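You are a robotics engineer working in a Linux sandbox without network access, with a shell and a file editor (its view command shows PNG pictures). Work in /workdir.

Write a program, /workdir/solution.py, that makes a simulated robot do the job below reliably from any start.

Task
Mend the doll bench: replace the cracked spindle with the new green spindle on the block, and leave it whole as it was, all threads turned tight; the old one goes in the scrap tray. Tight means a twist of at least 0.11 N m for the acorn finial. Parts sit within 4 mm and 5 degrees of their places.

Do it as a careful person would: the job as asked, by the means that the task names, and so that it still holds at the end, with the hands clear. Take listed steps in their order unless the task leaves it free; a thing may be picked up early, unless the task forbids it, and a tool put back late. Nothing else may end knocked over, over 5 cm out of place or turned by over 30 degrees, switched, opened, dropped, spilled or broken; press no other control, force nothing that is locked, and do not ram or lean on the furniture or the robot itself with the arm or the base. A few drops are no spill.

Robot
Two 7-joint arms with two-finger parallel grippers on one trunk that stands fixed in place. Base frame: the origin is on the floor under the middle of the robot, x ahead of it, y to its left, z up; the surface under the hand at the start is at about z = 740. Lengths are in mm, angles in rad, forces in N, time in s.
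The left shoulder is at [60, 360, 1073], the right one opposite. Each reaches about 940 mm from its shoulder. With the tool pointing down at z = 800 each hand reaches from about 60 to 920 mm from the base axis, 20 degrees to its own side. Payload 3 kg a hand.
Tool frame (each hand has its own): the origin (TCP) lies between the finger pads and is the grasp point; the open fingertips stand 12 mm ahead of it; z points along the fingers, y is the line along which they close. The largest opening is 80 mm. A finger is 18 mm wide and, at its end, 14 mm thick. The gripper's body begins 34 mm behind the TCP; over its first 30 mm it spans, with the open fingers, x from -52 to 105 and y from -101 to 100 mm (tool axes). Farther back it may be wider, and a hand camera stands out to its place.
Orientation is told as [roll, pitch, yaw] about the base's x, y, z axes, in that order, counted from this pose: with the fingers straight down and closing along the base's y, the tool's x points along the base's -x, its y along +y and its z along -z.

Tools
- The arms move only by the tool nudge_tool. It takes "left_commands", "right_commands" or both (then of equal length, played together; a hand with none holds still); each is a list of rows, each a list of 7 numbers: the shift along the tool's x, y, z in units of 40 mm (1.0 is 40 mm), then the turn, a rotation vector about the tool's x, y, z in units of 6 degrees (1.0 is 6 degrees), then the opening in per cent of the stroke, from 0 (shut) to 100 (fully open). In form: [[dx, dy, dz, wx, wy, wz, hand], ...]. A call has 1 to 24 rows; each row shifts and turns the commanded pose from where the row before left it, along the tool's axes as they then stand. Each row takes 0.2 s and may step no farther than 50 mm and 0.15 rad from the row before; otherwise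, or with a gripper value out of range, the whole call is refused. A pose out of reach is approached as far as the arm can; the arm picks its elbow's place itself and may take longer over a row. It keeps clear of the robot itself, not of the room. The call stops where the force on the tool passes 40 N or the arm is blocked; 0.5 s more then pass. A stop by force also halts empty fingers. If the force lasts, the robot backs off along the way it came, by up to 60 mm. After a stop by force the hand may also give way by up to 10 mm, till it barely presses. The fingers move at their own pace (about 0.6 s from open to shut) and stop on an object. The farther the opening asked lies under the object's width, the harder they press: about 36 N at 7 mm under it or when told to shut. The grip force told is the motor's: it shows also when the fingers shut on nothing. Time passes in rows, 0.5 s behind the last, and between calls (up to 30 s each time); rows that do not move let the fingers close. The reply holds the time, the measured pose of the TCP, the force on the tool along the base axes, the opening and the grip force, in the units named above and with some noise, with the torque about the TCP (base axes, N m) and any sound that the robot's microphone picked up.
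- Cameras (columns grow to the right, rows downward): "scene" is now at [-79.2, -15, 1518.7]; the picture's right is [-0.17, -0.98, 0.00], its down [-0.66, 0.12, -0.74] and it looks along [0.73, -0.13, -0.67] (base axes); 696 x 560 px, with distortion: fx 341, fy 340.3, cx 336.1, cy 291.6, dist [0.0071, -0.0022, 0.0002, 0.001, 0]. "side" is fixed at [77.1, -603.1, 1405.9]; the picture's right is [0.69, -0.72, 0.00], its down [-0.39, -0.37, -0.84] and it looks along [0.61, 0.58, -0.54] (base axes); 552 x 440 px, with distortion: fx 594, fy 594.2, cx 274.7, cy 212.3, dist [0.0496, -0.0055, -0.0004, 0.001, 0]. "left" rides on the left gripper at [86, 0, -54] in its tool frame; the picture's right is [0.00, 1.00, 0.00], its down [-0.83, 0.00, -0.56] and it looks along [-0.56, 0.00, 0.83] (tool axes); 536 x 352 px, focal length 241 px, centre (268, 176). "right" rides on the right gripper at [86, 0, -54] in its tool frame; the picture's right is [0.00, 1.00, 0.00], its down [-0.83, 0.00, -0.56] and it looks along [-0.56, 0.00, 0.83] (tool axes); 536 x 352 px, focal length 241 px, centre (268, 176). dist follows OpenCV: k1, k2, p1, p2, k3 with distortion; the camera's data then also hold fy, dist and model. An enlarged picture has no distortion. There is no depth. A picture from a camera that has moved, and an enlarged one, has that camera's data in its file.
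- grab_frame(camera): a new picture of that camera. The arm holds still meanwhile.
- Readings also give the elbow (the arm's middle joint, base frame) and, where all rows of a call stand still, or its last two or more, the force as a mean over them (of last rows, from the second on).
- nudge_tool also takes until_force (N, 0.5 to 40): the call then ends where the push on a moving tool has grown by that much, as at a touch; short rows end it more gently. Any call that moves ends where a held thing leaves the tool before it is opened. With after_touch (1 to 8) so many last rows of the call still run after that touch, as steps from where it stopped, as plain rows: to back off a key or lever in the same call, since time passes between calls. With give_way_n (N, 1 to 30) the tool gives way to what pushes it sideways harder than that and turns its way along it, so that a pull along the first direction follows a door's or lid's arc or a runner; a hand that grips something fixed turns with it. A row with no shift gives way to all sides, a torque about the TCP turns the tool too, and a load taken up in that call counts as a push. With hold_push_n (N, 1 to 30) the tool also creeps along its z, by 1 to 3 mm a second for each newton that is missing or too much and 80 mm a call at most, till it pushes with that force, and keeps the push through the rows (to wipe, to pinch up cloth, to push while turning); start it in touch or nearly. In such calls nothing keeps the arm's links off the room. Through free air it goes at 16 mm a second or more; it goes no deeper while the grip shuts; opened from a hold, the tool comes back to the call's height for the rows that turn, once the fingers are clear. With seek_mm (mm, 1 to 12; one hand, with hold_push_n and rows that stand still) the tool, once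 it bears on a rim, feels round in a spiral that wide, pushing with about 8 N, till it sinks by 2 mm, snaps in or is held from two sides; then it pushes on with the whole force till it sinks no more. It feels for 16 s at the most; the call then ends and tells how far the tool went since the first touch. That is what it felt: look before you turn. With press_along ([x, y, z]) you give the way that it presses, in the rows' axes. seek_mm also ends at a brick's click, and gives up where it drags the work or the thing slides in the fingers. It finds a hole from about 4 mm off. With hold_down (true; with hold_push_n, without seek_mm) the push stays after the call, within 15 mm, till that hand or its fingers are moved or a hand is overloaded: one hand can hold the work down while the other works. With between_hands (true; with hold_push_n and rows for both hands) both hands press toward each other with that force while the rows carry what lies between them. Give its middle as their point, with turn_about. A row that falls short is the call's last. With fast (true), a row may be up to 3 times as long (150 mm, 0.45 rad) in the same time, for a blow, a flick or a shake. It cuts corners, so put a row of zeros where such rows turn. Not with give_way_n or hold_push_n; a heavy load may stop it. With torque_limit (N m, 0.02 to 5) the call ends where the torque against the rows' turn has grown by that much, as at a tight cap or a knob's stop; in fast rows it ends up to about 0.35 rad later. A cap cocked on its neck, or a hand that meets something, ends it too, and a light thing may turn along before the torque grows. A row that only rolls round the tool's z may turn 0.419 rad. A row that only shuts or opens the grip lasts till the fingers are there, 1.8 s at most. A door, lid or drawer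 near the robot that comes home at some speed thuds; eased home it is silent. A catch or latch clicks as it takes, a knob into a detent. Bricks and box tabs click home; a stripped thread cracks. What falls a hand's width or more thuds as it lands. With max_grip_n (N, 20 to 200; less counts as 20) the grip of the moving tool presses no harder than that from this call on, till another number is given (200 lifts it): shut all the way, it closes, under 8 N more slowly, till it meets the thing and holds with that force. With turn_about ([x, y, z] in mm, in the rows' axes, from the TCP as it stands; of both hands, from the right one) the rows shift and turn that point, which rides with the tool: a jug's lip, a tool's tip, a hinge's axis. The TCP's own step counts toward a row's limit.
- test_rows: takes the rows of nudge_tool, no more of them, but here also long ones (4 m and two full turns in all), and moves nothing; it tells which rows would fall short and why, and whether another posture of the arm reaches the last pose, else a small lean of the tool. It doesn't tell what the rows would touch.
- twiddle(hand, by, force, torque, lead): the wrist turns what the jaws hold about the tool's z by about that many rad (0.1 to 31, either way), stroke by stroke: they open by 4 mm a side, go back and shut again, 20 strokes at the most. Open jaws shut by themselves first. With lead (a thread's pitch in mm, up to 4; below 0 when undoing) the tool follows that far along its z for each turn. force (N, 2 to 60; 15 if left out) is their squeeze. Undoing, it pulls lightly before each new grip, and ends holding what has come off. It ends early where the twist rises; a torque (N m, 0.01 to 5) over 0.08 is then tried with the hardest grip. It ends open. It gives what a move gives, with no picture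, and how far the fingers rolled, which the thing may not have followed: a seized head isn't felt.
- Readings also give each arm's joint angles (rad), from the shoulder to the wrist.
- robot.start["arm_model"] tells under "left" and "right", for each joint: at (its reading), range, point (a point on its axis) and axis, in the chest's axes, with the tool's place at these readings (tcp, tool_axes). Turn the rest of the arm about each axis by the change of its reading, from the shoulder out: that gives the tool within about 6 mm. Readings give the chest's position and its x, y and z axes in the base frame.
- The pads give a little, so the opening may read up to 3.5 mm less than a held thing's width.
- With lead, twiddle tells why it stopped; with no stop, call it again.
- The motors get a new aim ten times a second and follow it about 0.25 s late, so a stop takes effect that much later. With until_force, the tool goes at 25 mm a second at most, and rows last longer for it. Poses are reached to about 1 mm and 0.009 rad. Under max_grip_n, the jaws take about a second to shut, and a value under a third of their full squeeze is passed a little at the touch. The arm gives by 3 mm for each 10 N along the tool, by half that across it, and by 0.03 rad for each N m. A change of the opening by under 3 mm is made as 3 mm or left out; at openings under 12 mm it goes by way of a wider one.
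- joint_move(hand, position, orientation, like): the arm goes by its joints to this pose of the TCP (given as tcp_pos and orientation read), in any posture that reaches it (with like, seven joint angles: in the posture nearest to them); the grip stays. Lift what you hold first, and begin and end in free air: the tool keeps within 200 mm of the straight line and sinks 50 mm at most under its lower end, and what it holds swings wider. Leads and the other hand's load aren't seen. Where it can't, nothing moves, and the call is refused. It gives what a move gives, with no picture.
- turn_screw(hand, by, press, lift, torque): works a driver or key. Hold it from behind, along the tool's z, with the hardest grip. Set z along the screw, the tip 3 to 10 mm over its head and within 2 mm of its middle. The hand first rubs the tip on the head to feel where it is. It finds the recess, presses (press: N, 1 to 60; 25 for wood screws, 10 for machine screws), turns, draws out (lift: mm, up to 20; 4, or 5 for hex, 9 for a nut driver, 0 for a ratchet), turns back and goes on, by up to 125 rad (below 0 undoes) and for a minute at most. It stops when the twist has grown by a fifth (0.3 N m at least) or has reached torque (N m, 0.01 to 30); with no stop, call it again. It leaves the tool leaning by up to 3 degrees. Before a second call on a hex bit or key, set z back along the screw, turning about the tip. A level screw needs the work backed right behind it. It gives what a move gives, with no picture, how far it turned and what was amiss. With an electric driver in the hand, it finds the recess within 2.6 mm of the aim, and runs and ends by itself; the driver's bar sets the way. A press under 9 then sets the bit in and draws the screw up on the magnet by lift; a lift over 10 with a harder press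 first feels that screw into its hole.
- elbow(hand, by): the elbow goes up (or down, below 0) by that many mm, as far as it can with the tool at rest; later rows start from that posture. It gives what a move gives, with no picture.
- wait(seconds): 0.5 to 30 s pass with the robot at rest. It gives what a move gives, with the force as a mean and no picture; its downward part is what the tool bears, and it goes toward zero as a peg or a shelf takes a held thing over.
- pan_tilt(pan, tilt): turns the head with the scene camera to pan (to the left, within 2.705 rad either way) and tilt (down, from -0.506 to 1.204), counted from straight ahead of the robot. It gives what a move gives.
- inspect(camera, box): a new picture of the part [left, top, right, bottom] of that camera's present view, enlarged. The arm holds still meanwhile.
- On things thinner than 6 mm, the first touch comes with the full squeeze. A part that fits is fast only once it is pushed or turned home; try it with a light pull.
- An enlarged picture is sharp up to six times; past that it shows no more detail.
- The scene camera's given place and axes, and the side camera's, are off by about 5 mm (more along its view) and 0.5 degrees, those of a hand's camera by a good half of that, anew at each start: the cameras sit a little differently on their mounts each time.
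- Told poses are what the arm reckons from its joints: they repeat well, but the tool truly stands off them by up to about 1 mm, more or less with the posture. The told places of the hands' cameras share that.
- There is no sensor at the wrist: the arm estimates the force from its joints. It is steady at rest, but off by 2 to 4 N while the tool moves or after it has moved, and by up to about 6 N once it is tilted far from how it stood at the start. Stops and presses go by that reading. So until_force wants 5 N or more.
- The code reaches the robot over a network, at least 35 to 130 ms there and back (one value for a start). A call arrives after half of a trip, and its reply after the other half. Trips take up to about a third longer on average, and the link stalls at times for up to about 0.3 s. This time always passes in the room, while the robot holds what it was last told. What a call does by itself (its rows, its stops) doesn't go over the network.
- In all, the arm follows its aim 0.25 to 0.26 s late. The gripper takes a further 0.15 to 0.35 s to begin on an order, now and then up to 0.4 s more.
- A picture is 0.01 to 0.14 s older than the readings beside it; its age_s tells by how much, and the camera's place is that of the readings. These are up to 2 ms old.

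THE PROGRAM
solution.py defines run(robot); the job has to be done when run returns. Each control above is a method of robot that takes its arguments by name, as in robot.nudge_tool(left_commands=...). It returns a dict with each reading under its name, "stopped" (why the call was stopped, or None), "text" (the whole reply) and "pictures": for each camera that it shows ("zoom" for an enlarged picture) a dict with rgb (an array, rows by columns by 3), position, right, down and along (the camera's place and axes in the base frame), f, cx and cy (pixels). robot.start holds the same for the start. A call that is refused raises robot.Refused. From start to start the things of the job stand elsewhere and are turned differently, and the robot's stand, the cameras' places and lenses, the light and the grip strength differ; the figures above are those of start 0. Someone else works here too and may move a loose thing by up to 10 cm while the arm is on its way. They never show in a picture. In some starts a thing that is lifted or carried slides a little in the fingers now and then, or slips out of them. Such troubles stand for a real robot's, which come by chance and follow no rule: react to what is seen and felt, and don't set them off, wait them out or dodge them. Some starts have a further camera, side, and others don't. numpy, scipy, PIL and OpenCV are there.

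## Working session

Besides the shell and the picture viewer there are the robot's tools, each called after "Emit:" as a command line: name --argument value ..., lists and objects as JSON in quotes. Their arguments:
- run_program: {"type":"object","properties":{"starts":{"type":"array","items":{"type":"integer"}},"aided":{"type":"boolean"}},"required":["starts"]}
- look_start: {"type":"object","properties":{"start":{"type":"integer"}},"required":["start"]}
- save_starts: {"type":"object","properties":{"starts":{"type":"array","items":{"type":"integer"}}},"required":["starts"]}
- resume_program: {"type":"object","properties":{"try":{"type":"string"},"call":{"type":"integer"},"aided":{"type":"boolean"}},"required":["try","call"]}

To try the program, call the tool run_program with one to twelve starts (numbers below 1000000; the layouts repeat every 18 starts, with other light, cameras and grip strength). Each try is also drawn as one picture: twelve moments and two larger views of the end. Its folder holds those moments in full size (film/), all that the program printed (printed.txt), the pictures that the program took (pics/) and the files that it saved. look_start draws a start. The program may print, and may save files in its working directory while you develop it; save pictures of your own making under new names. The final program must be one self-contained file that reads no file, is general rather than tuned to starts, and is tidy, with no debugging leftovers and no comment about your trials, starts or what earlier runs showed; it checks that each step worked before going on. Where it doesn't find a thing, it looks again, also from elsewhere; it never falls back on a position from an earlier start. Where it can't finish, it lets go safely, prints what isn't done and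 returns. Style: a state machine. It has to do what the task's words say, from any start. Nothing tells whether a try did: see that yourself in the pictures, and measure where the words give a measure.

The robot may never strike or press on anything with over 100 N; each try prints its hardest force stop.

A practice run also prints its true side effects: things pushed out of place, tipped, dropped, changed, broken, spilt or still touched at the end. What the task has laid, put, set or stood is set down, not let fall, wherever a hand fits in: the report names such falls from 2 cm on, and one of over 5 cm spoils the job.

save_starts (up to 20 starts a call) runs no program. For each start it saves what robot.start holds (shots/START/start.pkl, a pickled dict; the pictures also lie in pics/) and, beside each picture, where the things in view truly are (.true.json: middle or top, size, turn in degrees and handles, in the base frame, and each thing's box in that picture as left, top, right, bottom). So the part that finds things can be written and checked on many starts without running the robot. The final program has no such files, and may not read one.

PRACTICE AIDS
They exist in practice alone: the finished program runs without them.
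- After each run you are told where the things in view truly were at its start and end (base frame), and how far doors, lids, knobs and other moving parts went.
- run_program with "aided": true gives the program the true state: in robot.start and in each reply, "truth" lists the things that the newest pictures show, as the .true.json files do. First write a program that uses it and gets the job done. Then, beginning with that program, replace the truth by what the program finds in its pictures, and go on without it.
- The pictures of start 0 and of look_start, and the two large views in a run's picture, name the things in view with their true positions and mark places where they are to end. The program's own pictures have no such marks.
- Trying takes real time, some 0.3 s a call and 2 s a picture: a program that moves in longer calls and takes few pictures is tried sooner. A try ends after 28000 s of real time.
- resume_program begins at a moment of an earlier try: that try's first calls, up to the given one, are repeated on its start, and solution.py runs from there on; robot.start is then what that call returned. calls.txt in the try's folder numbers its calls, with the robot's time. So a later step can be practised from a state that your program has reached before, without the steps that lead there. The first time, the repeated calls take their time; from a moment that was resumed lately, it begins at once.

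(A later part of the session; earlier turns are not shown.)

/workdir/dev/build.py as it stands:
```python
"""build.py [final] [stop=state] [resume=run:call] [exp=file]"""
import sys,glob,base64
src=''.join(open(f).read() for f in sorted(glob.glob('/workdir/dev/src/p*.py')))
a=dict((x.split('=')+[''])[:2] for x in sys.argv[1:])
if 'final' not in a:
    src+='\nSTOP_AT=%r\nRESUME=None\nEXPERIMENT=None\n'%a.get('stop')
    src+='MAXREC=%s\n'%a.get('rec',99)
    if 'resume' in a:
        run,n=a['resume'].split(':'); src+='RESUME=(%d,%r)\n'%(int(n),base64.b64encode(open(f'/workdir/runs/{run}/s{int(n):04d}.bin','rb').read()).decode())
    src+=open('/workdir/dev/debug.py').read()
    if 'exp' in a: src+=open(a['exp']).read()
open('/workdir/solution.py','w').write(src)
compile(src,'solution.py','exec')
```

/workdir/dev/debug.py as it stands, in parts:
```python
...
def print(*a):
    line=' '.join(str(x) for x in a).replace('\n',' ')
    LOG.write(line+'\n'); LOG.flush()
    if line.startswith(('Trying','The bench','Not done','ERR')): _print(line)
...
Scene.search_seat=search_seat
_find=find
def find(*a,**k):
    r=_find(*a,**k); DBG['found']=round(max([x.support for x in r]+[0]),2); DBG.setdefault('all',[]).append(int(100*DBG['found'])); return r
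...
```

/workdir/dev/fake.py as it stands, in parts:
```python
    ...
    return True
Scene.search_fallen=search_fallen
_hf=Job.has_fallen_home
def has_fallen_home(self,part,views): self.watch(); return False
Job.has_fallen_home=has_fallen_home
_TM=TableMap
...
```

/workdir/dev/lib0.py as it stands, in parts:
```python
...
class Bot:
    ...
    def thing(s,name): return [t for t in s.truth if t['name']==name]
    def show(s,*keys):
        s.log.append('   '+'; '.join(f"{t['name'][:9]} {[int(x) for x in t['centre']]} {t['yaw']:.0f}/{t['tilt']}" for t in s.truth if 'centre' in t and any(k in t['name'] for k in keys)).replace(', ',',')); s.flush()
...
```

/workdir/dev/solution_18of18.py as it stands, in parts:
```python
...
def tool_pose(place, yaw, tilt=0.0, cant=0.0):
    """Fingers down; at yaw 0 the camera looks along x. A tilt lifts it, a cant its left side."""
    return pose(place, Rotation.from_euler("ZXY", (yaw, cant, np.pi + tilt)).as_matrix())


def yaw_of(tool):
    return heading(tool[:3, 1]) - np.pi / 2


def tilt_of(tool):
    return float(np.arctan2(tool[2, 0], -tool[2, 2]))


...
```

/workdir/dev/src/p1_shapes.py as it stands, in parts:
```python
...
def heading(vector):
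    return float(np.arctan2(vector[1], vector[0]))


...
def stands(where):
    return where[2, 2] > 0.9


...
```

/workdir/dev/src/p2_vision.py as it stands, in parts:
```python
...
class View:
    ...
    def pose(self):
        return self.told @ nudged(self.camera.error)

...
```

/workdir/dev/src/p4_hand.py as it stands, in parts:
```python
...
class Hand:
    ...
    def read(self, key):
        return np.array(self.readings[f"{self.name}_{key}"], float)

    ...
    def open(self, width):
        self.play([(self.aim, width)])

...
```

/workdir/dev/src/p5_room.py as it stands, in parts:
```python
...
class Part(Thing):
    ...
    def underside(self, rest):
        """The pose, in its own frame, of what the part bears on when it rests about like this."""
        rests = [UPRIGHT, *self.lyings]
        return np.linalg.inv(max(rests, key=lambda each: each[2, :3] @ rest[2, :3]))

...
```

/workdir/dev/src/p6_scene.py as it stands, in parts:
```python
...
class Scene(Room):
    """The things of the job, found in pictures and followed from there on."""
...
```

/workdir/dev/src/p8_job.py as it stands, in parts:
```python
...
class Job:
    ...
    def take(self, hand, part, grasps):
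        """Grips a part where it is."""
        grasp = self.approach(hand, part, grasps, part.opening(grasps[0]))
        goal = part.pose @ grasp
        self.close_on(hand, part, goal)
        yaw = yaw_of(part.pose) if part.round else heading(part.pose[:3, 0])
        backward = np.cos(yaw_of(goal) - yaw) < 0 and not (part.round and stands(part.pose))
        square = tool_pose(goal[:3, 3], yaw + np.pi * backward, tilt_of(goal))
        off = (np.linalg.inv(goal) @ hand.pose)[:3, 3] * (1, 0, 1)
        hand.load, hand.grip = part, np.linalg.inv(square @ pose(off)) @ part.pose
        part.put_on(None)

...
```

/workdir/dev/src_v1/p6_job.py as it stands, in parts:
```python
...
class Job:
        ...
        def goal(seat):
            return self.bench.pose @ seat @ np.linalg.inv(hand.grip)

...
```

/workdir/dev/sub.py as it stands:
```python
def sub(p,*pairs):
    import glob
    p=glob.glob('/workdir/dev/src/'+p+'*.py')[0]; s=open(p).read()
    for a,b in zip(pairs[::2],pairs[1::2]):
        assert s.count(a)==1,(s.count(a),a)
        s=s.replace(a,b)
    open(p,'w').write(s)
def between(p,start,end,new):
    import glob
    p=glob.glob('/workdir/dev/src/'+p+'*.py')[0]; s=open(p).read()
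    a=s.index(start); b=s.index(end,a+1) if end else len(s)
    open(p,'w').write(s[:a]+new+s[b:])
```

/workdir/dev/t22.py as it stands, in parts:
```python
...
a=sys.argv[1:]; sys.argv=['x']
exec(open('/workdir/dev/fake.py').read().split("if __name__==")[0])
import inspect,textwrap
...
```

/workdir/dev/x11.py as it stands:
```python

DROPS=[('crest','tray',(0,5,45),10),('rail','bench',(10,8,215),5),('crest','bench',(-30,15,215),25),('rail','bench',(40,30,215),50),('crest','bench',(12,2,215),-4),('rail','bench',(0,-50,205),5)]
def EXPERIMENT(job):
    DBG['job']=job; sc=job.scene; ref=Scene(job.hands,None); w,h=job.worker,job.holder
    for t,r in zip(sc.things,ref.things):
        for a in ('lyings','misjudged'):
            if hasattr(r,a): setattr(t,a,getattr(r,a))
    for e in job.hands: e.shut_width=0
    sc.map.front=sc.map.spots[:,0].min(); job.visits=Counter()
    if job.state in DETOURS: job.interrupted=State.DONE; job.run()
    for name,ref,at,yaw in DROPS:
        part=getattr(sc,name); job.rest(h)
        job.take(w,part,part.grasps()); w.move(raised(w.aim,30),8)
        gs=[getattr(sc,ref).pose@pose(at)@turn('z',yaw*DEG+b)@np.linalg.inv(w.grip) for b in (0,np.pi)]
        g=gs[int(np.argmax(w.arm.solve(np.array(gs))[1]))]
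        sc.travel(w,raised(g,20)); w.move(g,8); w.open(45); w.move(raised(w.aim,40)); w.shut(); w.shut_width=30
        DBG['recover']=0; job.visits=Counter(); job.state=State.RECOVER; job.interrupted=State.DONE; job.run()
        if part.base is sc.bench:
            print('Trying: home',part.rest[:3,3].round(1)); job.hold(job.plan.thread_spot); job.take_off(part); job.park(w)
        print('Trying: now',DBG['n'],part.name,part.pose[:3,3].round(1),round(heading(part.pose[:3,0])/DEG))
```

```bash
cd /workdir && python3 - <<'E'
exec(open('dev/sub.py').read())
sub('p8','''        yaw = yaw_of(part.pose) if part.round else heading(part.pose[:3, 0])
        backward = np.cos(yaw_of(goal) - yaw) < 0 and not (part.round and stands(part.pose))
        square = tool_pose(goal[:3, 3], yaw + np.pi * backward, tilt_of(goal))
''','''        ground = part.pose @ part.underside(part.pose)
        over = np.linalg.inv(ground) @ goal
        backward = np.cos(yaw_of(over)) < 0 and not (part.round and stands(part.pose))
        square = ground @ tool_pose(over[:3, 3], np.pi * backward, tilt_of(over))
''','''        """Grips a part where it is."""''','''        """Grips a part where it is; shutting, the jaws turn it square to them."""''')
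s=open('dev/fake.py').read()
s=s.replace("Scene.search_fallen=search_fallen\n","Scene.search_fallen=search_fallen\nScene.search_aloft=lambda *a: False\nScene.search_seat=lambda *a: False\n")
open('dev/fake.py','w').write(s)
E
python3 dev/build.py resume=078_start2068:331 exp=dev/x11.py rec=3; ls runs | tail -3
```

```text
076_start1109
077_start2068
078_start2068
```

Emit:
resume_program --try "078_start2068" --call 331 --aided true

```text
start 2068: the program ran to its end; ended at 608 s after 11 calls; force stops 0; side effects: none; picture: runs/079_start2068/film.png
truly, at the start (base frame, mm): doll bench seat middle [799.0, -245.0, 841.0], turned -106.0 degrees; green spindle middle [845.0, -205.0, 857.0], turned -106.0 degrees; green spindle middle [835.0, -237.0, 857.0], turned -106.0 degrees; green spindle middle [524.0, -326.0, 806.0], turned -94.0 degrees; green spindle middle [817.0, -303.0, 857.0], turned -106.0 degrees; spindle rail middle [831.0, -254.0, 907.0], turned -106.0 degrees; yellow crest board middle [831.0, -254.0, 933.0], turned -106.0 degrees; acorn finial middle [854.0, -169.0, 946.0], turned -106.0 degrees; acorn finial middle [807.0, -338.0, 946.0], turned -106.0 degrees; cracked spindle middle [826.0, -270.0, 857.0], turned -106.0 degrees; doll scrap top [591.0, 26.0, 744.0], turned 151.0 degrees; block middle [522.0, -354.0, 752.0], turned -94.0 degrees; scrap tray middle [591.0, 26.0, 756.0], turned 151.0 degrees
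truly, at the end (base frame, mm): doll bench seat middle [680.0, -146.0, 841.0], turned -179.0 degrees; green spindle middle [734.0, -178.0, 858.0], turned -180.0 degrees; green spindle middle [697.0, -177.0, 857.0], turned -179.0 degrees; green spindle middle [510.0, -321.0, 806.0], turned -104.0 degrees; green spindle middle [630.0, -180.0, 857.0], turned -179.0 degrees; spindle rail middle [689.0, -241.0, 800.0], turned -115.0 degrees; yellow crest board middle [644.0, 137.0, 760.0], turned 150.0 degrees; acorn finial middle [807.0, -395.0, 752.0], turned -83.0 degrees; cracked spindle middle [664.0, -179.0, 857.0], turned -179.0 degrees; doll scrap top [591.0, 26.0, 744.0], turned 151.0 degrees; scrap tray middle [591.0, 26.0, 756.0], turned 151.0 degrees; blue jar middle [675.0, 460.0, 755.0], turned -90.0 degrees; red jar middle [575.0, 470.0, 755.0], turned -90.0 degrees; flask middle [776.0, 457.0, 751.0], turned -82.0 degrees; kit box inner wall middle [650.0, 561.0, 741.0], turned to -0.0 degrees (shut 90.0, open 0.0); leaflet middle [1016.0, -99.0, 873.0], turned -90.0 degrees
truly, parts that move: kit box inner wall turns from 90 (shut) to 0 (open) degrees: -0 at the start, -0 to -0 on the way, -0 at the end
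The bench is mended.
ERR T raised(w.aim,30),8) | File "solution.py", line 1944, in take | grasp = self.approach(hand, part, grasps, part.opening(grasps[0])) | File "solution.py", line 1924, in approach | if scene.refind(self.bench if on_bench else part, hand) < leeway: | File "solution.py", line 1274, in refind | self.check_rest(thing, view) | File "solution.py", line 1265, in check_rest | raise Astray(part) | <run_path>.Astray: the crest board doesn't stand as it was left
```

```bash
cd /workdir && grep -n "^==\|^Trying\|^The bench" runs/078_start2068/log.txt | cut -c1-160; echo; cut -c1-200 runs/079_start2068/log.txt | grep -v nudge | head -40
```

```text
27:== recover after call 176 t=366.2 cpu=1
56:== retrieve after call 195 t=388.7 cpu=5
81:== retrieve after call 216 t=424.5 cpu=7
82:The bench is mended.
83:Trying: now 216 crest board [ 640.4 -399.1  740. ] 60
96:== recover after call 227 t=441.8 cpu=7
130:== retrieve after call 249 t=461.1 cpu=13
131:The bench is mended.
132:Trying: now 249 rail [ 779.8 -345.1  740. ] -157
151:== recover after call 266 t=492.9 cpu=13
185:== retrieve after call 287 t=511.5 cpu=17
222:== retrieve after call 317 t=570.0 cpu=19
223:The bench is mended.
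224:Trying: now 317 crest board [642.8 136.9 740. ] -30
242:== recover after call 331 t=593.6 cpu=20
270:== retrieve after call 349 t=612.0 cpu=21
284:Trying to fetch a part that has gone astray: the rail doesn't stand as it was left.
285:== recover after call 359 t=628.0 cpu=24
315:== retrieve after call 380 t=649.6 cpu=26
331:Trying to fetch a part that has gone astray: the rail doesn't stand as it was left.
332:== recover after call 392 t=667.8 cpu=28
362:== retrieve after call 413 t=690.5 cpu=30
377:Trying to fetch a part that has gone astray: the rail doesn't stand as it was left.
378:== recover after call 424 t=707.9 cpu=32

== recover after call 331 t=593.6 cpu=0
  336 view left
    ODD rail held=True believed [ 521. -249. 1191.] truth spindle rail [689,-241,800] -115/78
    ODD finial held=False believed [ 660. -374.  755.] truth acorn finial [663,-383,756] 102/0
    ODD new spindle held=False believed [ 517. -329.  806.] truth green spindl [510,-321,806] -104/0
  337 view right
  338 view None
    track bench ok=True s0.72 n402 at [ 678.11 -180.25  740.  ] moved [-0.14  0.87  0.  ] -0.20 ERR [2.82 1.53] -1.04
    track crest board ok=True s0.83 n474 at [642.37 134.68 740.  ] moved [ 0.73 -2.14  0.  ] -0.02 ERR [-1.63 -2.32  0.  ] yellow crest [644,137,760] 150/0
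    track finial ok=True s0.81 n68 at [ 817.12 -387.62  751.  ] moved [-0.05  3.37  0.54] 1.74 ERR [-0.29 -3.76  0.33] acorn finial [807,-395,752] -83/82
    track finial ok=True s1.00 n43 at [ 663.26 -384.22  740.  ] moved [ 6.15 -8.56  0.  ] -0.00 ERR [ 0.26 -1.22 -0.7 ] acorn finial [663,-383,756] 102/0
    track tray ok=True s0.99 n479 at [589.22  24.43 740.  ] moved [ 0.2  -0.47  0.  ] 0.11 ERR [ -54.78 -112.57   -4.  ] yellow crest [644,137,760] 150/0
    track block ok=True s0.86 n216 at [ 510.54 -322.69  740.  ] moved [-5.68 -6.35  0.  ] -10.21 ERR [ -6.45 -28.81 -54.  ] green spindl [510,-321,806] -104/0
    track new spindle ok=True s0.88 n57 at [ 510.48 -322.6   752.  ] moved [-0.08 -0.08  0.  ] 0.00 ERR [ 0.48 -1.6   0.  ] green spindl [510,-321,806] -104/0
The bench is mended.
  342 view right
    grip rail right s0.00 n251 shift [ 0. -0.  0.] pitch -0.0 foot [ 0. -0.  0.] used=False ERR [ -0.02  -2.15 -54.49] tilt 0
    track crest board ok=False s0.00 n0 at [642.37 134.68 740.  ] moved [-0.  0.  0.] 0.00 ERR [-1.63 -2.32  0.  ] yellow crest [644,137,760] 150/0
    fallen crest board ok=False [0, 0, 0] [642.37 134.68 740.  ] up [0. 0. 1.] cpu 0.0
ERR T raised(w.aim,30),8) | File "solution.py", line 1944, in take | grasp = self.approach(hand, part, grasps, part.opening(grasps[0])) | File "solution.py", line 1924, in approach | if scene.refind(s
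```

View /workdir/runs/079_start2068/film.png

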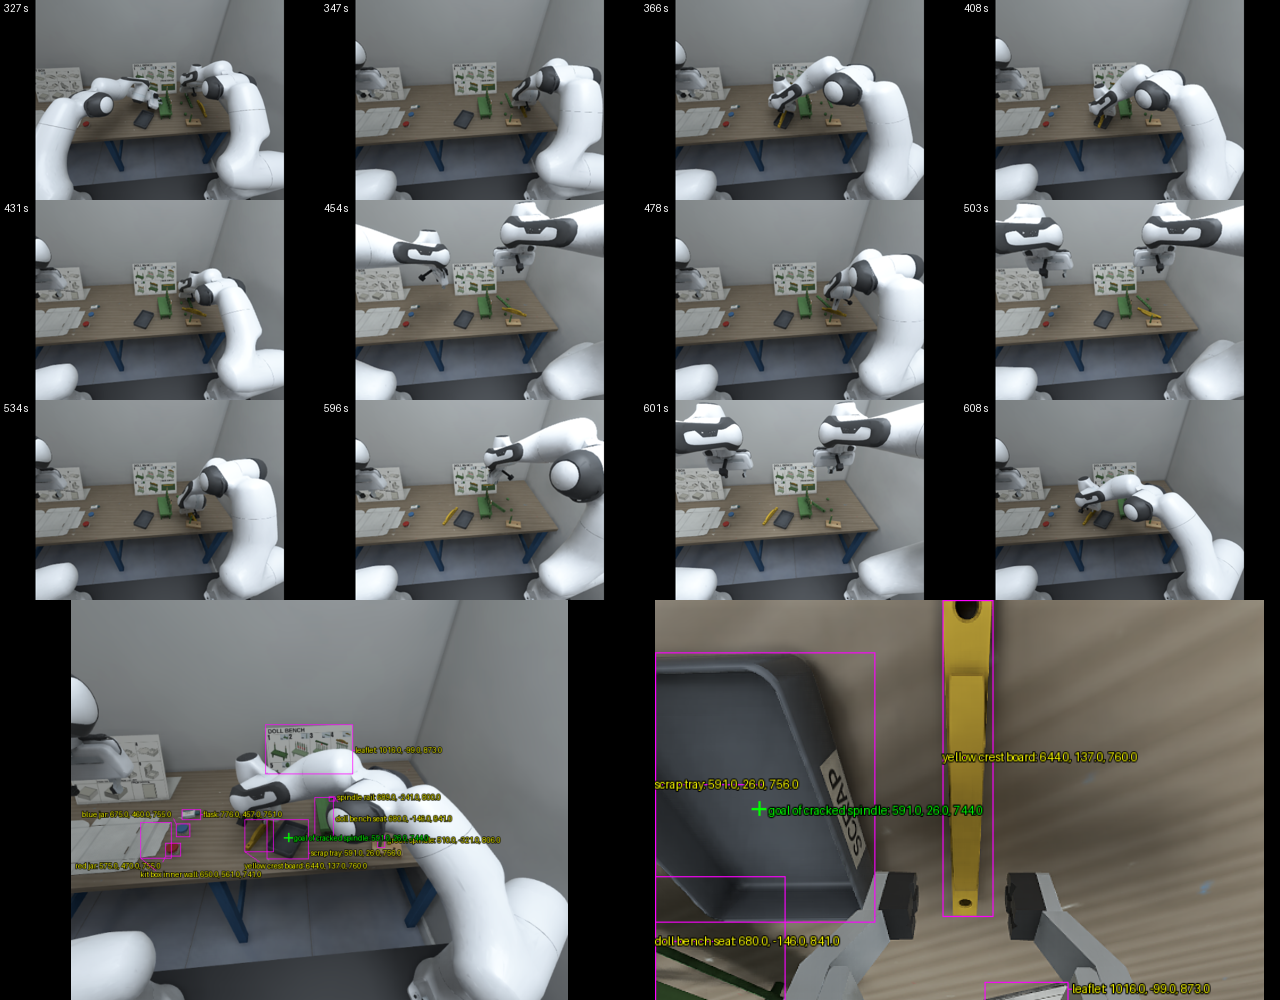

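```bash
cd /workdir && python3 - <<'E'
s=open('dev/x11.py').read()
s=s.replace("for e in job.hands: e.shut_width=0","for e in job.hands: e.__dict__.setdefault('shut_width',0)")
s=s.replace("('crest','tray',(0,5,45),10),('rail','bench',(10,8,215),5),('crest','bench',(-30,15,215),25),('rail','bench',(40,30,215),50),","")
open('dev/x11.py','w').write(s)
s=open('dev/debug.py').read()
if '_sa=' not in s:
    s=s.replace("_find=find\n",'''_sa=Scene.search_aloft
def search_aloft(self,thing,*a,**k):
    t0=time.process_time(); ok=_sa(self,thing,*a,**k); print(f"    fallen-aloft {thing.name} ok={ok} {thing.pose[:3,3]} up {thing.pose[:3,2]} x {thing.pose[:3,0]} cpu {time.process_time()-t0:.1f}"); return ok
Scene.search_aloft=search_aloft
_find=find
''')
    open('dev/debug.py','w').write(s)
E
python3 dev/build.py resume=078_start2068:331 exp=dev/x11.py rec=3
```

```text
(no output)
```

Emit:
resume_program --try "078_start2068" --call 331 --aided true

```text
start 2068: the program ran to its end; ended at 1095 s after 290 calls; force stops 0; side effects: none; picture: runs/080_start2068/film.png
truly, at the start (base frame, mm): doll bench seat middle [799.0, -245.0, 841.0], turned -106.0 degrees; green spindle middle [845.0, -205.0, 857.0], turned -106.0 degrees; green spindle middle [835.0, -237.0, 857.0], turned -106.0 degrees; green spindle middle [524.0, -326.0, 806.0], turned -94.0 degrees; green spindle middle [817.0, -303.0, 857.0], turned -106.0 degrees; spindle rail middle [831.0, -254.0, 907.0], turned -106.0 degrees; yellow crest board middle [831.0, -254.0, 933.0], turned -106.0 degrees; acorn finial middle [854.0, -169.0, 946.0], turned -106.0 degrees; acorn finial middle [807.0, -338.0, 946.0], turned -106.0 degrees; cracked spindle middle [826.0, -270.0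, 857.0], turned -106.0 degrees; doll scrap top [591.0, 26.0, 744.0], turned 151.0 degrees; block middle [522.0, -354.0, 752.0], turned -94.0 degrees; scrap tray middle [591.0, 26.0, 756.0], turned 151.0 degrees
truly, at the end (base frame, mm): doll bench seat middle [694.0, -226.0, 841.0], turned 179.0 degrees; green spindle middle [747.0, -259.0, 858.0], turned 179.0 degrees; green spindle middle [710.0, -259.0, 857.0], turned 180.0 degrees; green spindle middle [510.0, -321.0, 806.0], turned -104.0 degrees; green spindle middle [642.0, -258.0, 857.0], turned 179.0 degrees; spindle rail middle [692.0, -199.0, 822.0], turned -175.0 degrees; yellow crest board middle [660.0, 118.0, 760.0], turned 150.0 degrees; acorn finial middle [807.0, -395.0, 752.0], turned -83.0 degrees; acorn finial middle [663.0, -383.0, 756.0], turned 102.0 degrees; cracked spindle middle [676.0, -258.0, 857.0], turned 179.0 degrees; doll scrap top [591.0, 26.0, 744.0], turned 151.0 degrees; block middle [504.0, -348.0, 752.0], turned -104.0 degrees; leaflet middle [1016.0, -99.0, 873.0], turned -90.0 degrees; scrap tray middle [591.0, 26.0, 756.0], turned 151.0 degrees
truly, parts that move: kit box inner wall turns from 90 (shut) to 0 (open) degrees: -0 at the start, -0 to -0 on the way, -0 at the end
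Trying to fetch a part that has gone astray: the rail doesn't stand as it was left.
The bench is mended.
The bench is mended.
Trying: now 493 crest board [662.  119.8 740. ] -30
Trying to fetch a part that has gone astray: neither hand can get at the rail.
Trying to fetch a part that has gone astray: neither hand can get at the rail.
Trying to fetch a part that has gone astray: neither hand can get at the rail.
```

```bash
cd /workdir && grep -v "nudge\|elbow\| view \|track \(fin\|tray\|block\|new\|bench\)" runs/080_start2068/log.txt | cut -c1-190 | head -90
```

```text
== recover after call 331 t=593.6 cpu=0
    ODD rail held=False believed [ 638. -211.  746.] truth spindle rail [689,-241,800] -115/78
    ODD finial held=False believed [ 660. -374.  755.] truth acorn finial [663,-383,756] 102/0
    ODD new spindle held=False believed [ 517. -329.  806.] truth green spindl [510,-321,806] -104/0
    track crest board ok=True s0.75 n474 at [642.25 134.79 740.  ] moved [ 0.58 -2.11  0.  ] -0.08 ERR [-1.75 -2.21  0.  ] yellow crest [644,137,760] 150/0
    fallen rail ok=True [67, 41, 41, 0, 0, 0] [ 714.35 -245.16  740.  ] up [-0. -0.  1.] cpu 0.9
    fallen-aloft rail ok=False [ 714.35 -245.16  740.  ] up [-0. -0.  1.] x [-0.63 -0.78 -0.  ] cpu 6.9
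== retrieve after call 349 t=612.0 cpu=9
    track rail ok=True s0.61 n246 at [ 702.35 -226.31  740.  ] moved [ -7.07 -21.2    0.  ] 11.98 ERR [ 13.35  14.69 -54.  ] spindle rail [689,-241,800] -115/78
    track rail ok=False s0.47 n203 at [ 702.35 -226.31  740.  ] moved [-0.  0.  0.] 0.00 ERR [ 13.35  14.69 -54.  ] spindle rail [689,-241,800] -115/78
    fallen rail ok=False [47, 36, 47] [ 702.35 -226.31  740.  ] up [ 0. -0.  1.] cpu 0.4
Trying to fetch a part that has gone astray: the rail doesn't stand as it was left.
== recover after call 359 t=634.8 cpu=11
    track crest board ok=True s0.79 n473 at [641.98 134.6  740.  ] moved [-0.14 -0.3   0.  ] 0.08 ERR [-2.02 -2.4   0.  ] yellow crest [644,137,760] 150/0
    fallen rail ok=True [60, 40, 40, 0, 0, 0] [ 714.24 -245.27  740.  ] up [-0. -0.  1.] cpu 0.9
    fallen-aloft rail ok=True [ 680.55 -239.9   804.37] up [ 0.93 -0.33 -0.19] x [-0.37 -0.79 -0.48] cpu 6.7
== retrieve after call 380 t=657.1 cpu=20
    grip rail right s0.91 n154 shift [ 0.   -0.4   2.15] pitch 0.2 foot [ 0.03 -0.4   2.08] used=False ERR [ 1.01  0.52 -3.16] tilt 90
    grip rail left s0.91 n185 shift [ 0.   -1.78 -1.65] pitch -3.1 foot [-0.68 -1.78 -4.91] used=True ERR [-0.09 -2.6  -5.  ] tilt 180
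    ODD rail held=False believed [540. 240. 746.] truth spindle rail [540,239,776] -119/180
    track rail ok=True s0.99 n341 at [540.03 238.52 740.  ] moved [1.27 0.76 0.  ] 0.30 ERR [  0.03  -0.48 -30.  ] spindle rail [540,239,776] -119/180
== retrieve after call 421 t=733.5 cpu=22
The bench is mended.
    track crest board ok=True s1.00 n292 at [643.71 136.27 740.  ] moved [0.66 2.31 0.  ] 0.21 ERR [-0.29 -0.73  0.  ] yellow crest [644,137,760] 150/0
== recover after call 436 t=760.0 cpu=22
    ODD crest board held=False believed [ 668. -180.  760.] truth yellow crest [644,137,760] 150/0
    track rail ok=True s0.71 n373 at [541.84 235.89 740.  ] moved [1.39 2.88 0.  ] -0.25 ERR [  1.84  -3.11 -30.  ] spindle rail [540,239,776] -119/180
    fallen crest board ok=True [51, 61, 62, 0, 0, 0] [ 624.74 -299.48  749.  ] up [-0.52 -0.86  0.  ] cpu 1.0
    fallen-aloft crest board ok=False [ 624.74 -299.48  749.  ] up [-0.52 -0.86  0.  ] x [ 0.86 -0.52 -0.  ] cpu 7.0
== retrieve after call 456 t=781.0 cpu=31
    track crest board ok=True s0.95 n230 at [ 624.75 -298.43  749.  ] moved [-0.53 -0.   -0.9 ] -0.00 ERR [-48.59  67.45  -7.  ] acorn finial [663,-383,756] 102/0
    grip crest board right s0.65 n241 shift [0.   0.27 0.48] pitch 0.1 foot [0.02 0.27 0.51] used=False ERR [  88.86  179.95 -182.07] tilt 0
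    grip crest board left s0.89 n135 shift [-0.   -0.95  2.99] pitch -0.1 foot [-0.03 -0.95  3.08] used=False ERR [ 22.76   7.48 -30.29] tilt 0
    track crest board ok=True s0.91 n206 at [662.05 119.84 740.  ] moved [1.85 0.89 0.  ] -0.43 ERR [ 18.05 -17.16   0.  ] yellow crest [644,137,760] 150/0
== retrieve after call 493 t=857.1 cpu=33
The bench is mended.
Trying: now 493 crest board [662.  119.8 740. ] -30
    track rail ok=True s1.00 n321 at [542.31 237.42 740.  ] moved [-1.56 -0.36  0.  ] 0.54 ERR [  2.31  -1.58 -30.  ] spindle rail [540,239,776] -119/180
== recover after call 509 t=886.4 cpu=34
    ODD rail held=False believed [ 677. -129.  746.] truth spindle rail [678,-129,822] -174/180
    track crest board ok=True s0.71 n458 at [657.91 115.17 740.  ] moved [-1.2  -6.12  0.  ] 0.05 ERR [-2.09 -2.83  0.  ] yellow crest [660,118,760] 150/0
    fallen rail ok=False [0, 0, 0] [ 677.31 -129.04  740.  ] up [0. 0. 1.] cpu 0.1
    fallen-aloft rail ok=False [ 677.31 -129.04  740.  ] up [0. 0. 1.] x [-1.  -0.1  0. ] cpu 2.0
    fallen-seat rail ok=True [ 682.68 -136.    826.  ] up [-0.11  0.99  0.  ]
== retrieve after call 529 t=906.6 cpu=109
Trying to fetch a part that has gone astray: neither hand can get at the rail.
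== make_room after call 538 t=949.0 cpu=110
    ODD rail held=False believed [ 682. -130.  826.] truth spindle rail [696,-228,822] -176/180
== recover after call 550 t=969.0 cpu=113
    track rail ok=False s0.01 n319 at [ 682.68 -136.    826.  ] moved [0. 0. 0.] 0.00 ERR [-13.99  97.97   4.  ] spindle rail [696,-228,822] -176/180
    track crest board ok=True s0.74 n458 at [657.73 115.07 740.  ] moved [-0.1  -0.18  0.  ] -0.08 ERR [-2.27 -2.93  0.  ] yellow crest [660,118,760] 150/0
    fallen rail ok=False [0, 0, 0] [ 682.68 -136.    826.  ] up [-0.11  0.99  0.  ] cpu 0.1
    fallen-aloft rail ok=True [ 768.13 -253.81  823.11] up [ 0.63 -0.13  0.77] x [-0.69  0.35  0.63] cpu 2.1
== retrieve after call 568 t=988.3 cpu=116
Trying to fetch a part that has gone astray: neither hand can get at the rail.
== make_room after call 574 t=1000.8 cpu=116
    ODD rail held=False believed [ 772. -255.  828.] truth spindle rail [694,-129,822] -175/180
== recover after call 584 t=1017.7 cpu=119
    track rail ok=False s0.13 n183 at [ 768.13 -253.81  823.11] moved [ 0. -0. -0.] 0.00 ERR [ 21.92 -75.57 -30.3 ] green spindl [750,-179,858] 179/3
    track crest board ok=True s0.72 n457 at [658.03 115.84 740.  ] moved [-0.14  0.81  0.  ] -0.02 ERR [-1.97 -2.16  0.  ] yellow crest [660,118,760] 150/0
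    fallen rail ok=False [0, 0, 0] [ 768.13 -253.81  823.11] up [ 0.63 -0.13  0.77] cpu 0.2
    fallen-aloft rail ok=False [ 768.13 -253.81  823.11] up [ 0.63 -0.13  0.77] x [-0.69  0.35  0.63] cpu 7.0
    fallen-seat rail ok=True [ 698.62 -136.62  826.  ] up [-0.1  1.   0. ]
== retrieve after call 603 t=1037.4 cpu=211
Trying to fetch a part that has gone astray: neither hand can get at the rail.
== make_room after call 611 t=1078.9 cpu=212
    ODD rail held=False believed [ 698. -131.  826.] truth spindle rail [692,-199,822] -175/180
== recover after call 621 t=1095.2 cpu=215
```

```bash
cd /workdir && cat dev/src/p7_plans.py
```

```text
# --------------------------------------------------------------------------------- plans

HOLD_TILT = -64 * DEG
ROLLING_ROOM = 200              # between a round part and the table's edge
MEETING = (520, 0, 1050)        # where the hands pass a part from one to the other
HANGING = np.linalg.inv(tool_pose(UP * SPINDLE_GRIP_Z, 0))     # the grip on a pulled spindle
LYING_GRASPS = [np.linalg.inv(LYING) @ tool_pose((-28, 0, 13 + 0.1 * tilt), yaw, tilt * DEG)
                for yaw in (0, np.pi) for tilt in (0, 14, 26)]
Laying = namedtuple("Laying", "spindle arc")    # its pose when laid, and the tool's way there


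def moved(points, poses):
    """The points as each of the poses places them."""
    return np.asarray(points, float) @ poses[:, :3, :3].transpose(0, 2, 1) + poses[:, None, :3, 3]


def short_of(values, wanted):
    return np.maximum(wanted - values, 0)


def hold_poses(bench, spot):
    """The holder's way onto this spot of the seat: back and high, back, over it, on it."""
    x, y = spot
    return [bench @ tool_pose((x, y, SEAT_Z + z), np.pi / 2, HOLD_TILT)
            for y, z in ((-140, 130), (-100, 30), (y, 30), (y, 15.5))]


def layings(middle, grip):
    """The ways to lay a spindle down from this grip, with its middle over that pose.

    One that hangs is stood on its foot and tipped over; it then turns about the fingertips.
    """
    spindle = middle @ LYING
    if abs(grip[2, 2]) < 0.9:
        return [Laying(spindle, [spindle @ np.linalg.inv(grip)])]
    length = grip[2, 3] - 10.5
    leans = np.linspace(27, 77, 11) * DEG
    tips = [(SPINDLE_LENGTH / 2 - length * sin, 0, length * cos + 4 * sin)
            for sin, cos in zip(np.sin(leans), np.cos(leans))]
    return [Laying(spindle, [middle @ tool_pose(tip, yaw, tilt) @ pose(-10 * UP)
                             for tip, tilt in zip(tips, np.linspace(*tilts, 11) * DEG)])
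            for yaw, *tilts in ((np.pi, 27, 27), (np.pi, 27, 14), (np.pi, 27, 0), (0, -27, 0))]


class Planner:
    """Chooses where the bench, the parts and the hands go."""

    def __init__(self, scene, worker, holder):
        self.scene, self.worker, self.holder = scene, worker, holder
        self.thread_spot = (-20 * holder.side, -46)     # leaves room round both finials

    @property
    def pull_spot(self):
        x = self.scene.cracked.seat[0, 3]
        return x - 17 * np.sign(x), -27

    def can_hold(self, spot):
        bench = self.scene.bench
        room = self.scene.clearance(self.holder, hold_poses(bench.pose, spot)[1:], 24,
                                    skip=bench.members(), slack=0.02, alone=True)
        return room.min() > -6

    def on_holders_side(self, poses):
        return (np.linalg.inv(self.scene.bench.pose) @ poses)[..., 1, 3] < -60

    def lookout(self, side, distance, height):
        """A clear pose of the worker whose camera sees the bench from that side, or None."""
        bench = self.scene.bench.pose
        yaw = heading(bench[:3, 0]) + side + np.pi
        place = bench[:3, 3] - distance * level(yaw) + UP * height
        homeward = level(heading(self.worker.arm.shoulder - place))
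        goals = [tool_pose(place + homeward * back, yaw) for back in range(0, 121, 20)]
        room = self.scene.clearance(self.worker, goals, 60, slack=0.25)
        return next((goal for goal, free in zip(goals, room) if free > 20), None)

    def watch_pose(self):
        """A pose of the holder whose camera faces the bench's back."""
        bench = self.scene.bench.pose
        goals = [bench @ turn("z", a * DEG) @ tool_pose((0, -215, 250), np.pi / 2, -42 * DEG)
                 for a in (0, 10, -10, 20, -20)]
        room = self.scene.clearance(self.holder, goals, 80, slack=0.25, alone=True)
        return goals[int(np.argmax(np.minimum(room, 25)))]

    def bench_way(self, goal):
        """Poses of the bench on the clearest of a few ways to the goal, and the room it leaves."""
        scene, bench = self.scene, self.scene.bench
        start, end = (np.array([*apply(where, BENCH_MIDDLE), heading(where[:3, 0])])
                      for where in (bench.pose, goal))
        end[3] = start[3] + wrapped(end[3] - start[3])
        points = skin(bench.whole())
        best, most = None, -np.inf
        for shifted, turned in ((0.5, 0.5), (1, 0), (0, 1), (0.5, 0), (1, 0.5)):
            via = start + (end - start) * (shifted, shifted, 0, turned)
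            way = [bench.pose]
            for a, b in ((start, via), (via, end)):
                count = int(max(np.linalg.norm(b[:3] - a[:3]) / 14, abs(b[3] - a[3]) / 0.08)) + 1
                way += [pose(row[:3]) @ turn("z", row[3]) @ pose(-BENCH_MIDDLE)
                        for row in np.linspace(a, b, count + 1)[1:]]
            swept = moved(points, np.array(way))
            room = np.minimum(scene.distance(swept, bench.members()).min(1),
                              scene.map.inland(swept[:, points[:, 2] < 5]).min(1))
            room = room.min() + max(0, 15 - room[0])
            if room > most + 3:
                best, most = way, room
            if room > 25:
                break
        return best, most

    def bench_carrier(self, goal, opening):
        """A hand, and its grasp on the top part, that can bring the bench to the goal."""
        top = self.scene.top_part()
        way = raised(np.array(self.bench_way(goal)[0]) @ top.rest, HOVER)

        def ease(choice):
            hand, grasp = choice
            room = self.scene.access(hand, [top.pose @ grasp], opening=opening, skip=[top],
                                     alone=True)
            return min(room[0] + 15, 100 * hand.arm.solve(way @ grasp)[1].min(), 25)

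        return max(itertools.product((self.worker, self.holder), top.grasps()), key=ease)

    def work_pose(self, held=True):
        """The nearest pose of the bench at which both hands work with ease, or the worker alone."""
        scene, bench = self.scene, self.scene.bench
        now, members = bench.pose, bench.members()
        goals, costs = [], []
        for facing in (60, 70, 80, 90, 100):
            yaw = -self.holder.side * facing * DEG - np.pi / 2
            turned = pose(apply(now, BENCH_MIDDLE)) @ turn("z", yaw) @ pose(-BENCH_MIDDLE)
            for shift in itertools.product(range(-260, 261, 20), range(-260, 261, 20), [0]):
                goals.append(pose(shift) @ turned)
                costs.append(np.linalg.norm(shift) + 40 * abs(wrapped(yaw - heading(now[:3, 0]))))
        goals, costs = np.array(goals), np.array(costs)

        def demand(values, least, wanted):
            nonlocal goals, costs
            costs = (costs + 200 * short_of(values, wanted) / (wanted - least))[values > least]
            goals = goals[values > least]
            if not len(goals):
                raise Setback("there is no place to work on the bench")

        posts = [(x, 0, 250) for x in POST_XS]
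        reach = self.worker.arm.stretch(moved(posts, goals))
        demand(np.minimum(770 - reach.max(1), reach.min(1) - 380), 0, 35)
        demand(scene.map.inland(moved(bench.skin[bench.skin[:, 2] < 5], goals)).min(1), 25, 50)
        demand(scene.distance(moved(bench.skin, goals), members).min(1), 12, 45)
        demand(scene.map.distance(moved(posts, goals)).min(1), 110, 140)
        if scene.new.base is not bench:
            back = [(x, 0, 100) for x in (0, *POST_XS)]
            demand(scene.new.distance(moved(back, goals)).min(1), 70, 150)
        for part in scene.loose_parts():
            demand(part.distance(moved(bench.skin * (1, 1, 0), goals)).min(1), 40, 80)
        for step in held * (hold_poses(np.eye(4), self.pull_spot)[3],
                            *hold_poses(np.eye(4), self.thread_spot)[1::2]):
            demand(self.holder.arm.solve(goals @ step)[1], 0.3, 0.55)
            demand(scene.clearance(self.holder, goals @ step, 24, skip=members, alone=True), 5, 15)
        order = np.argsort(costs)[:60]
        goals, costs = goals[order], costs[order]
        demand(np.array([self.bench_way(goal)[1] for goal in goals]), 8, 22)
        best, least = None, np.inf
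        for i in np.argsort(costs)[:12]:
            if costs[i] < least:
                bench.settle(goals[i])
                room = self.scrap_room()
                bench.settle(now)
                if costs[i] + 15 * max(0, 15 - room) < least:
                    best, least = goals[i], costs[i] + 15 * max(0, 15 - room)
        return best

    def roomy_pose(self):
        """A pose of the bench clear of the loose parts; one that it can be held at, if any."""
        try:
            return self.work_pose()
        except Setback:
            return self.work_pose(held=False)

    def home_pose(self, first):
        """The nearest pose to its first one that the bench can be brought to."""
        shifts = sorted(itertools.product(range(-100, 101, 20), range(-100, 101, 20), [0]),
                        key=np.linalg.norm)
        goals = (pose(shift) @ first for shift in shifts)
        return next((goal for goal in goals if self.bench_way(goal)[1] > 4), self.scene.bench.pose)

    def bare_poses(self, near, radius):
        """Level poses, turned all ways, on bare table within this distance of a point."""
        spots = self.scene.map.spots
        spots = spots[(np.rint(spots / 10) % 2 == 0).all(1)]
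        spots = spots[np.linalg.norm(spots - near[:2], axis=1) < radius]
        turns = np.array([turn("z", a * DEG) for a in range(0, 360, 30)])
        places = np.array([pose((*spot, TABLE_Z)) for spot in spots]).reshape(-1, 1, 4, 4)
        return (places @ turns).reshape(-1, 4, 4)

    def parking_pose(self, hand):
        """Where to put down the held part, with room left for the boards that come off next."""
        scene = self.scene
        things = scene.things
        try:
            for board in (scene.rail, scene.crest):
                if board.base is scene.cracked.base is scene.bench:
                    grasp = max(board.grasps(), key=lambda g: hand.arm.solve(board.pose @ [g])[1])
                    kept_free = Thing(board.name, board.shape)
                    kept_free.pose = self.free_spot(hand, board, np.linalg.inv(grasp))
                    scene.things = scene.things + [kept_free]
            return self.free_spot(hand, hand.load, hand.grip)
        except Setback:
            scene.things = things
            return self.free_spot(hand, hand.load, hand.grip)
        finally:
            scene.things = things

    def free_spot(self, hand, part, grip):
        """A level pose on bare table for a part in this grip: near by and out of the way."""
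        scene, worker = self.scene, self.worker
        rest, tool = part.set_down(grip)
        next_grasp = min(part.awkward_grasps(rest),
                         key=lambda grasp: awkwardness(grasp) - 100 * grasp[:3, 1] @ tool[:3, 1])
        poses, body = self.bare_poses(worker.arm.shoulder, 770), apply(rest, part.skin)
        feet = moved(body[body[:, 2] < 5], poses)
        inland, apart = scene.map.inland(feet).min(1), scene.distance(feet, [part]).min(1)
        free = (inland > 25) & (apart > 14)
        poses, feet, inland, apart = poses[free], feet[free], inland[free], apart[free]
        goals, again = poses @ tool, poses @ rest @ next_grasp
        turning = abs(wrapped(np.arctan2(-goals[:, 0, 1], goals[:, 1, 1]) - yaw_of(hand.aim)))
        reach = worker.arm.stretch(poses[:, :3, 3])
        costs = (np.linalg.norm((goals - hand.aim)[:, :2, 3], axis=1) + 25 * turning
                 + 3 * short_of(inland, 90) + 0.4 * short_of(apart, 48) ** 2
                 + 3 * short_of(scene.map.distance(feet + 150 * UP).max(1), 200)
                 + 2 * short_of(scene.bench.distance(poses[:, :3, 3] + 60 * UP), 200)
                 + 2 * short_of(700, reach) + 600 * self.on_holders_side(poses)
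                 + 4 * part.round * short_of(poses[:, 0, 3] - scene.map.front, ROLLING_ROOM))
        options = dict(opening=part.opening(next_grasp), skip=[part], slack=0.25, laden=False)
        order, best, least = np.argsort(costs), None, np.inf
        for first in range(0, len(order), 400):
            batch = order[first:first + 400]
            if costs[batch[0]] > least:
                break
            room = np.minimum(scene.clearance(hand, goals[batch], **options),
                              scene.clearance(worker, again[batch], alone=True, **options))
            twist = sum(abs(each.arm.solve(there[batch])[0][:, 4])
                        for each, there in ((hand, goals), (worker, again)))
            totals = costs[batch] + 20 * short_of(room, 22) + 150 * twist
            totals[room <= 5] = np.inf
            if totals.min() < least:
                best, least = poses[batch[totals.argmin()]], totals.min()
        if best is None:
            raise Setback(f"there is no place to put down the {part.name}")
        return best

    def laying_room(self, hand, layings, alone=False, touch=()):
        options = dict(touch=touch, skip=[self.scene.cracked], slack=0.2, alone=alone, laden=False)
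        ends = [[laying.arc[end] for laying in layings] for end in (0, -1)]
        return np.minimum(*(self.scene.clearance(hand, goals, 24, **options) for goals in ends))

    def tray_laying(self, hand, grip, alone=False):
        """The best way to lay a spindle in the tray from this grip, and the room it leaves."""
        tray = self.scene.tray
        outline = [(54, 0, 0), (-54, 0, 0), *itertools.product((-42, -18), (-28, 28), [0])]
        options, margins = [], []
        for x, y, yaw in itertools.product((-14, 0, 14), (-14, 0, 14), range(0, 360, 20)):
            middle = pose((x, y, TRAY_FLOOR)) @ turn("z", yaw * DEG)
            margin = (TRAY_SIZE - 3 - abs(apply(middle, outline)[:, :2])).min()
            if margin > 8:
                options += layings(tray.pose @ middle, grip)
                margins += [margin] * (len(options) - len(margins))
        room = np.minimum(self.laying_room(hand, options, alone, [tray]), 18)
        best = int(np.argmax(room + 0.4 * np.minimum(margins, 20)))
        return options[best], room[best]

    def scrap_grasps(self, hand):
        """This hand's grasps on a lying spindle that leave most room at the tray, and that room."""
        rooms = [self.tray_laying(hand, np.linalg.inv(grasp), True)[1] for grasp in LYING_GRASPS]
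        most = max(rooms)
        return [grasp for grasp, room in zip(LYING_GRASPS, rooms) if room > most - 5], most

    def scrap_room(self):
        """The room that is left at the tray, less some if it takes the holder to get there."""
        room = self.tray_laying(self.worker, HANGING, alone=True)[1]
        return room if room > 11 else max(room, self.scrap_grasps(self.holder)[1] - 7)

    def handover_laying(self, giver, taker):
        """A way to lay the spindle on the table where the other hand can pick it up."""
        scene = self.scene
        middles = self.bare_poses(taker.arm.shoulder, 760)
        middles = middles[giver.arm.stretch(middles[:, :3, 3]) < 760]
        around = moved(list(itertools.product((-55, 0, 55), (-25, 25), [5])), middles)
        space = np.minimum(scene.map.inland(around) - 25, scene.distance(around)).min(1)
        order = np.argsort(-space)[:300]
        options = [laying for middle in middles[order] for laying in layings(middle, giver.grip)]
        space = np.repeat(space[order], len(options) // len(order))
        picks = [scene.clearance(taker, [laying.spindle @ grasp for laying in options], 30,
                                 slack=0.25, alone=True) for grasp in self.scrap_grasps(taker)[0]]
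        room = np.minimum(self.laying_room(giver, options), np.max(picks, axis=0))
        if room.max() < 3:
            raise Setback("there is no place to hand the spindle over")
        return options[int(np.argmax(np.minimum(room, 14) + 0.1 * np.minimum(space, 70)))]
```

```bash
cd /workdir; cat dev/show.py; grep -n "view" runs/080_start2068/log.txt | sed -n '14,26p'
```

```text
"""show.py run n n n : overlays of the things as believed"""
exec(open('/workdir/dev/off.py').read())
run=sys.argv[1]; job=state(run); ims=[]
for n in sys.argv[2:]:
    v,rgb,r=rec_view(run,int(n),job); sol=job.scene.solids()
    for h in job.hands:
        if h.load: sol+=placed(h.load.shape,h.pose@h.grip)
    im=overlay(v,rgb,sol,s=min(700/rgb.shape[1],460/rgb.shape[0])); cv2.putText(im,n,(5,20),0,0.7,(255,255,255),2); ims.append(im)
cv2.imwrite('/workdir/pics/show.png',grid(ims,2))
75:  380 view left
92:  394 view right
100:  401 view right
116:  416 view left
122:  421 view left
133:  428 view right
150:  443 view left
152:  444 view right
153:  445 view None
161:  446 view left
162:  447 view right
171:  456 view left
182:  464 view right
```

```bash
cd /workdir && python3 dev/show.py 080_start2068 380 421; cp pics/show.png pics/s_a.png; python3 dev/show.py 078_start2068 249 && python3 -c "
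import cv2,numpy as np
a=cv2.imread('pics/s_a.png');b=cv2.imread('pics/show.png')
w=max(a.shape[1],b.shape[1]);p=lambda x:np.pad(x,((0,0),(0,w-x.shape[1]),(0,0)))
cv2.imwrite('pics/show.png',np.vstack([p(a),p(b)]))"; grep -n "view" runs/078_start2068/log.txt | sed -n '18,28p'
```

```text
126:  247 view left
127:  248 view right
128:  249 view left
141:  258 view right
158:  273 view left
162:  274 view right
163:  275 view None
171:  276 view left
172:  277 view right
179:  284 view left
181:  285 view left
```

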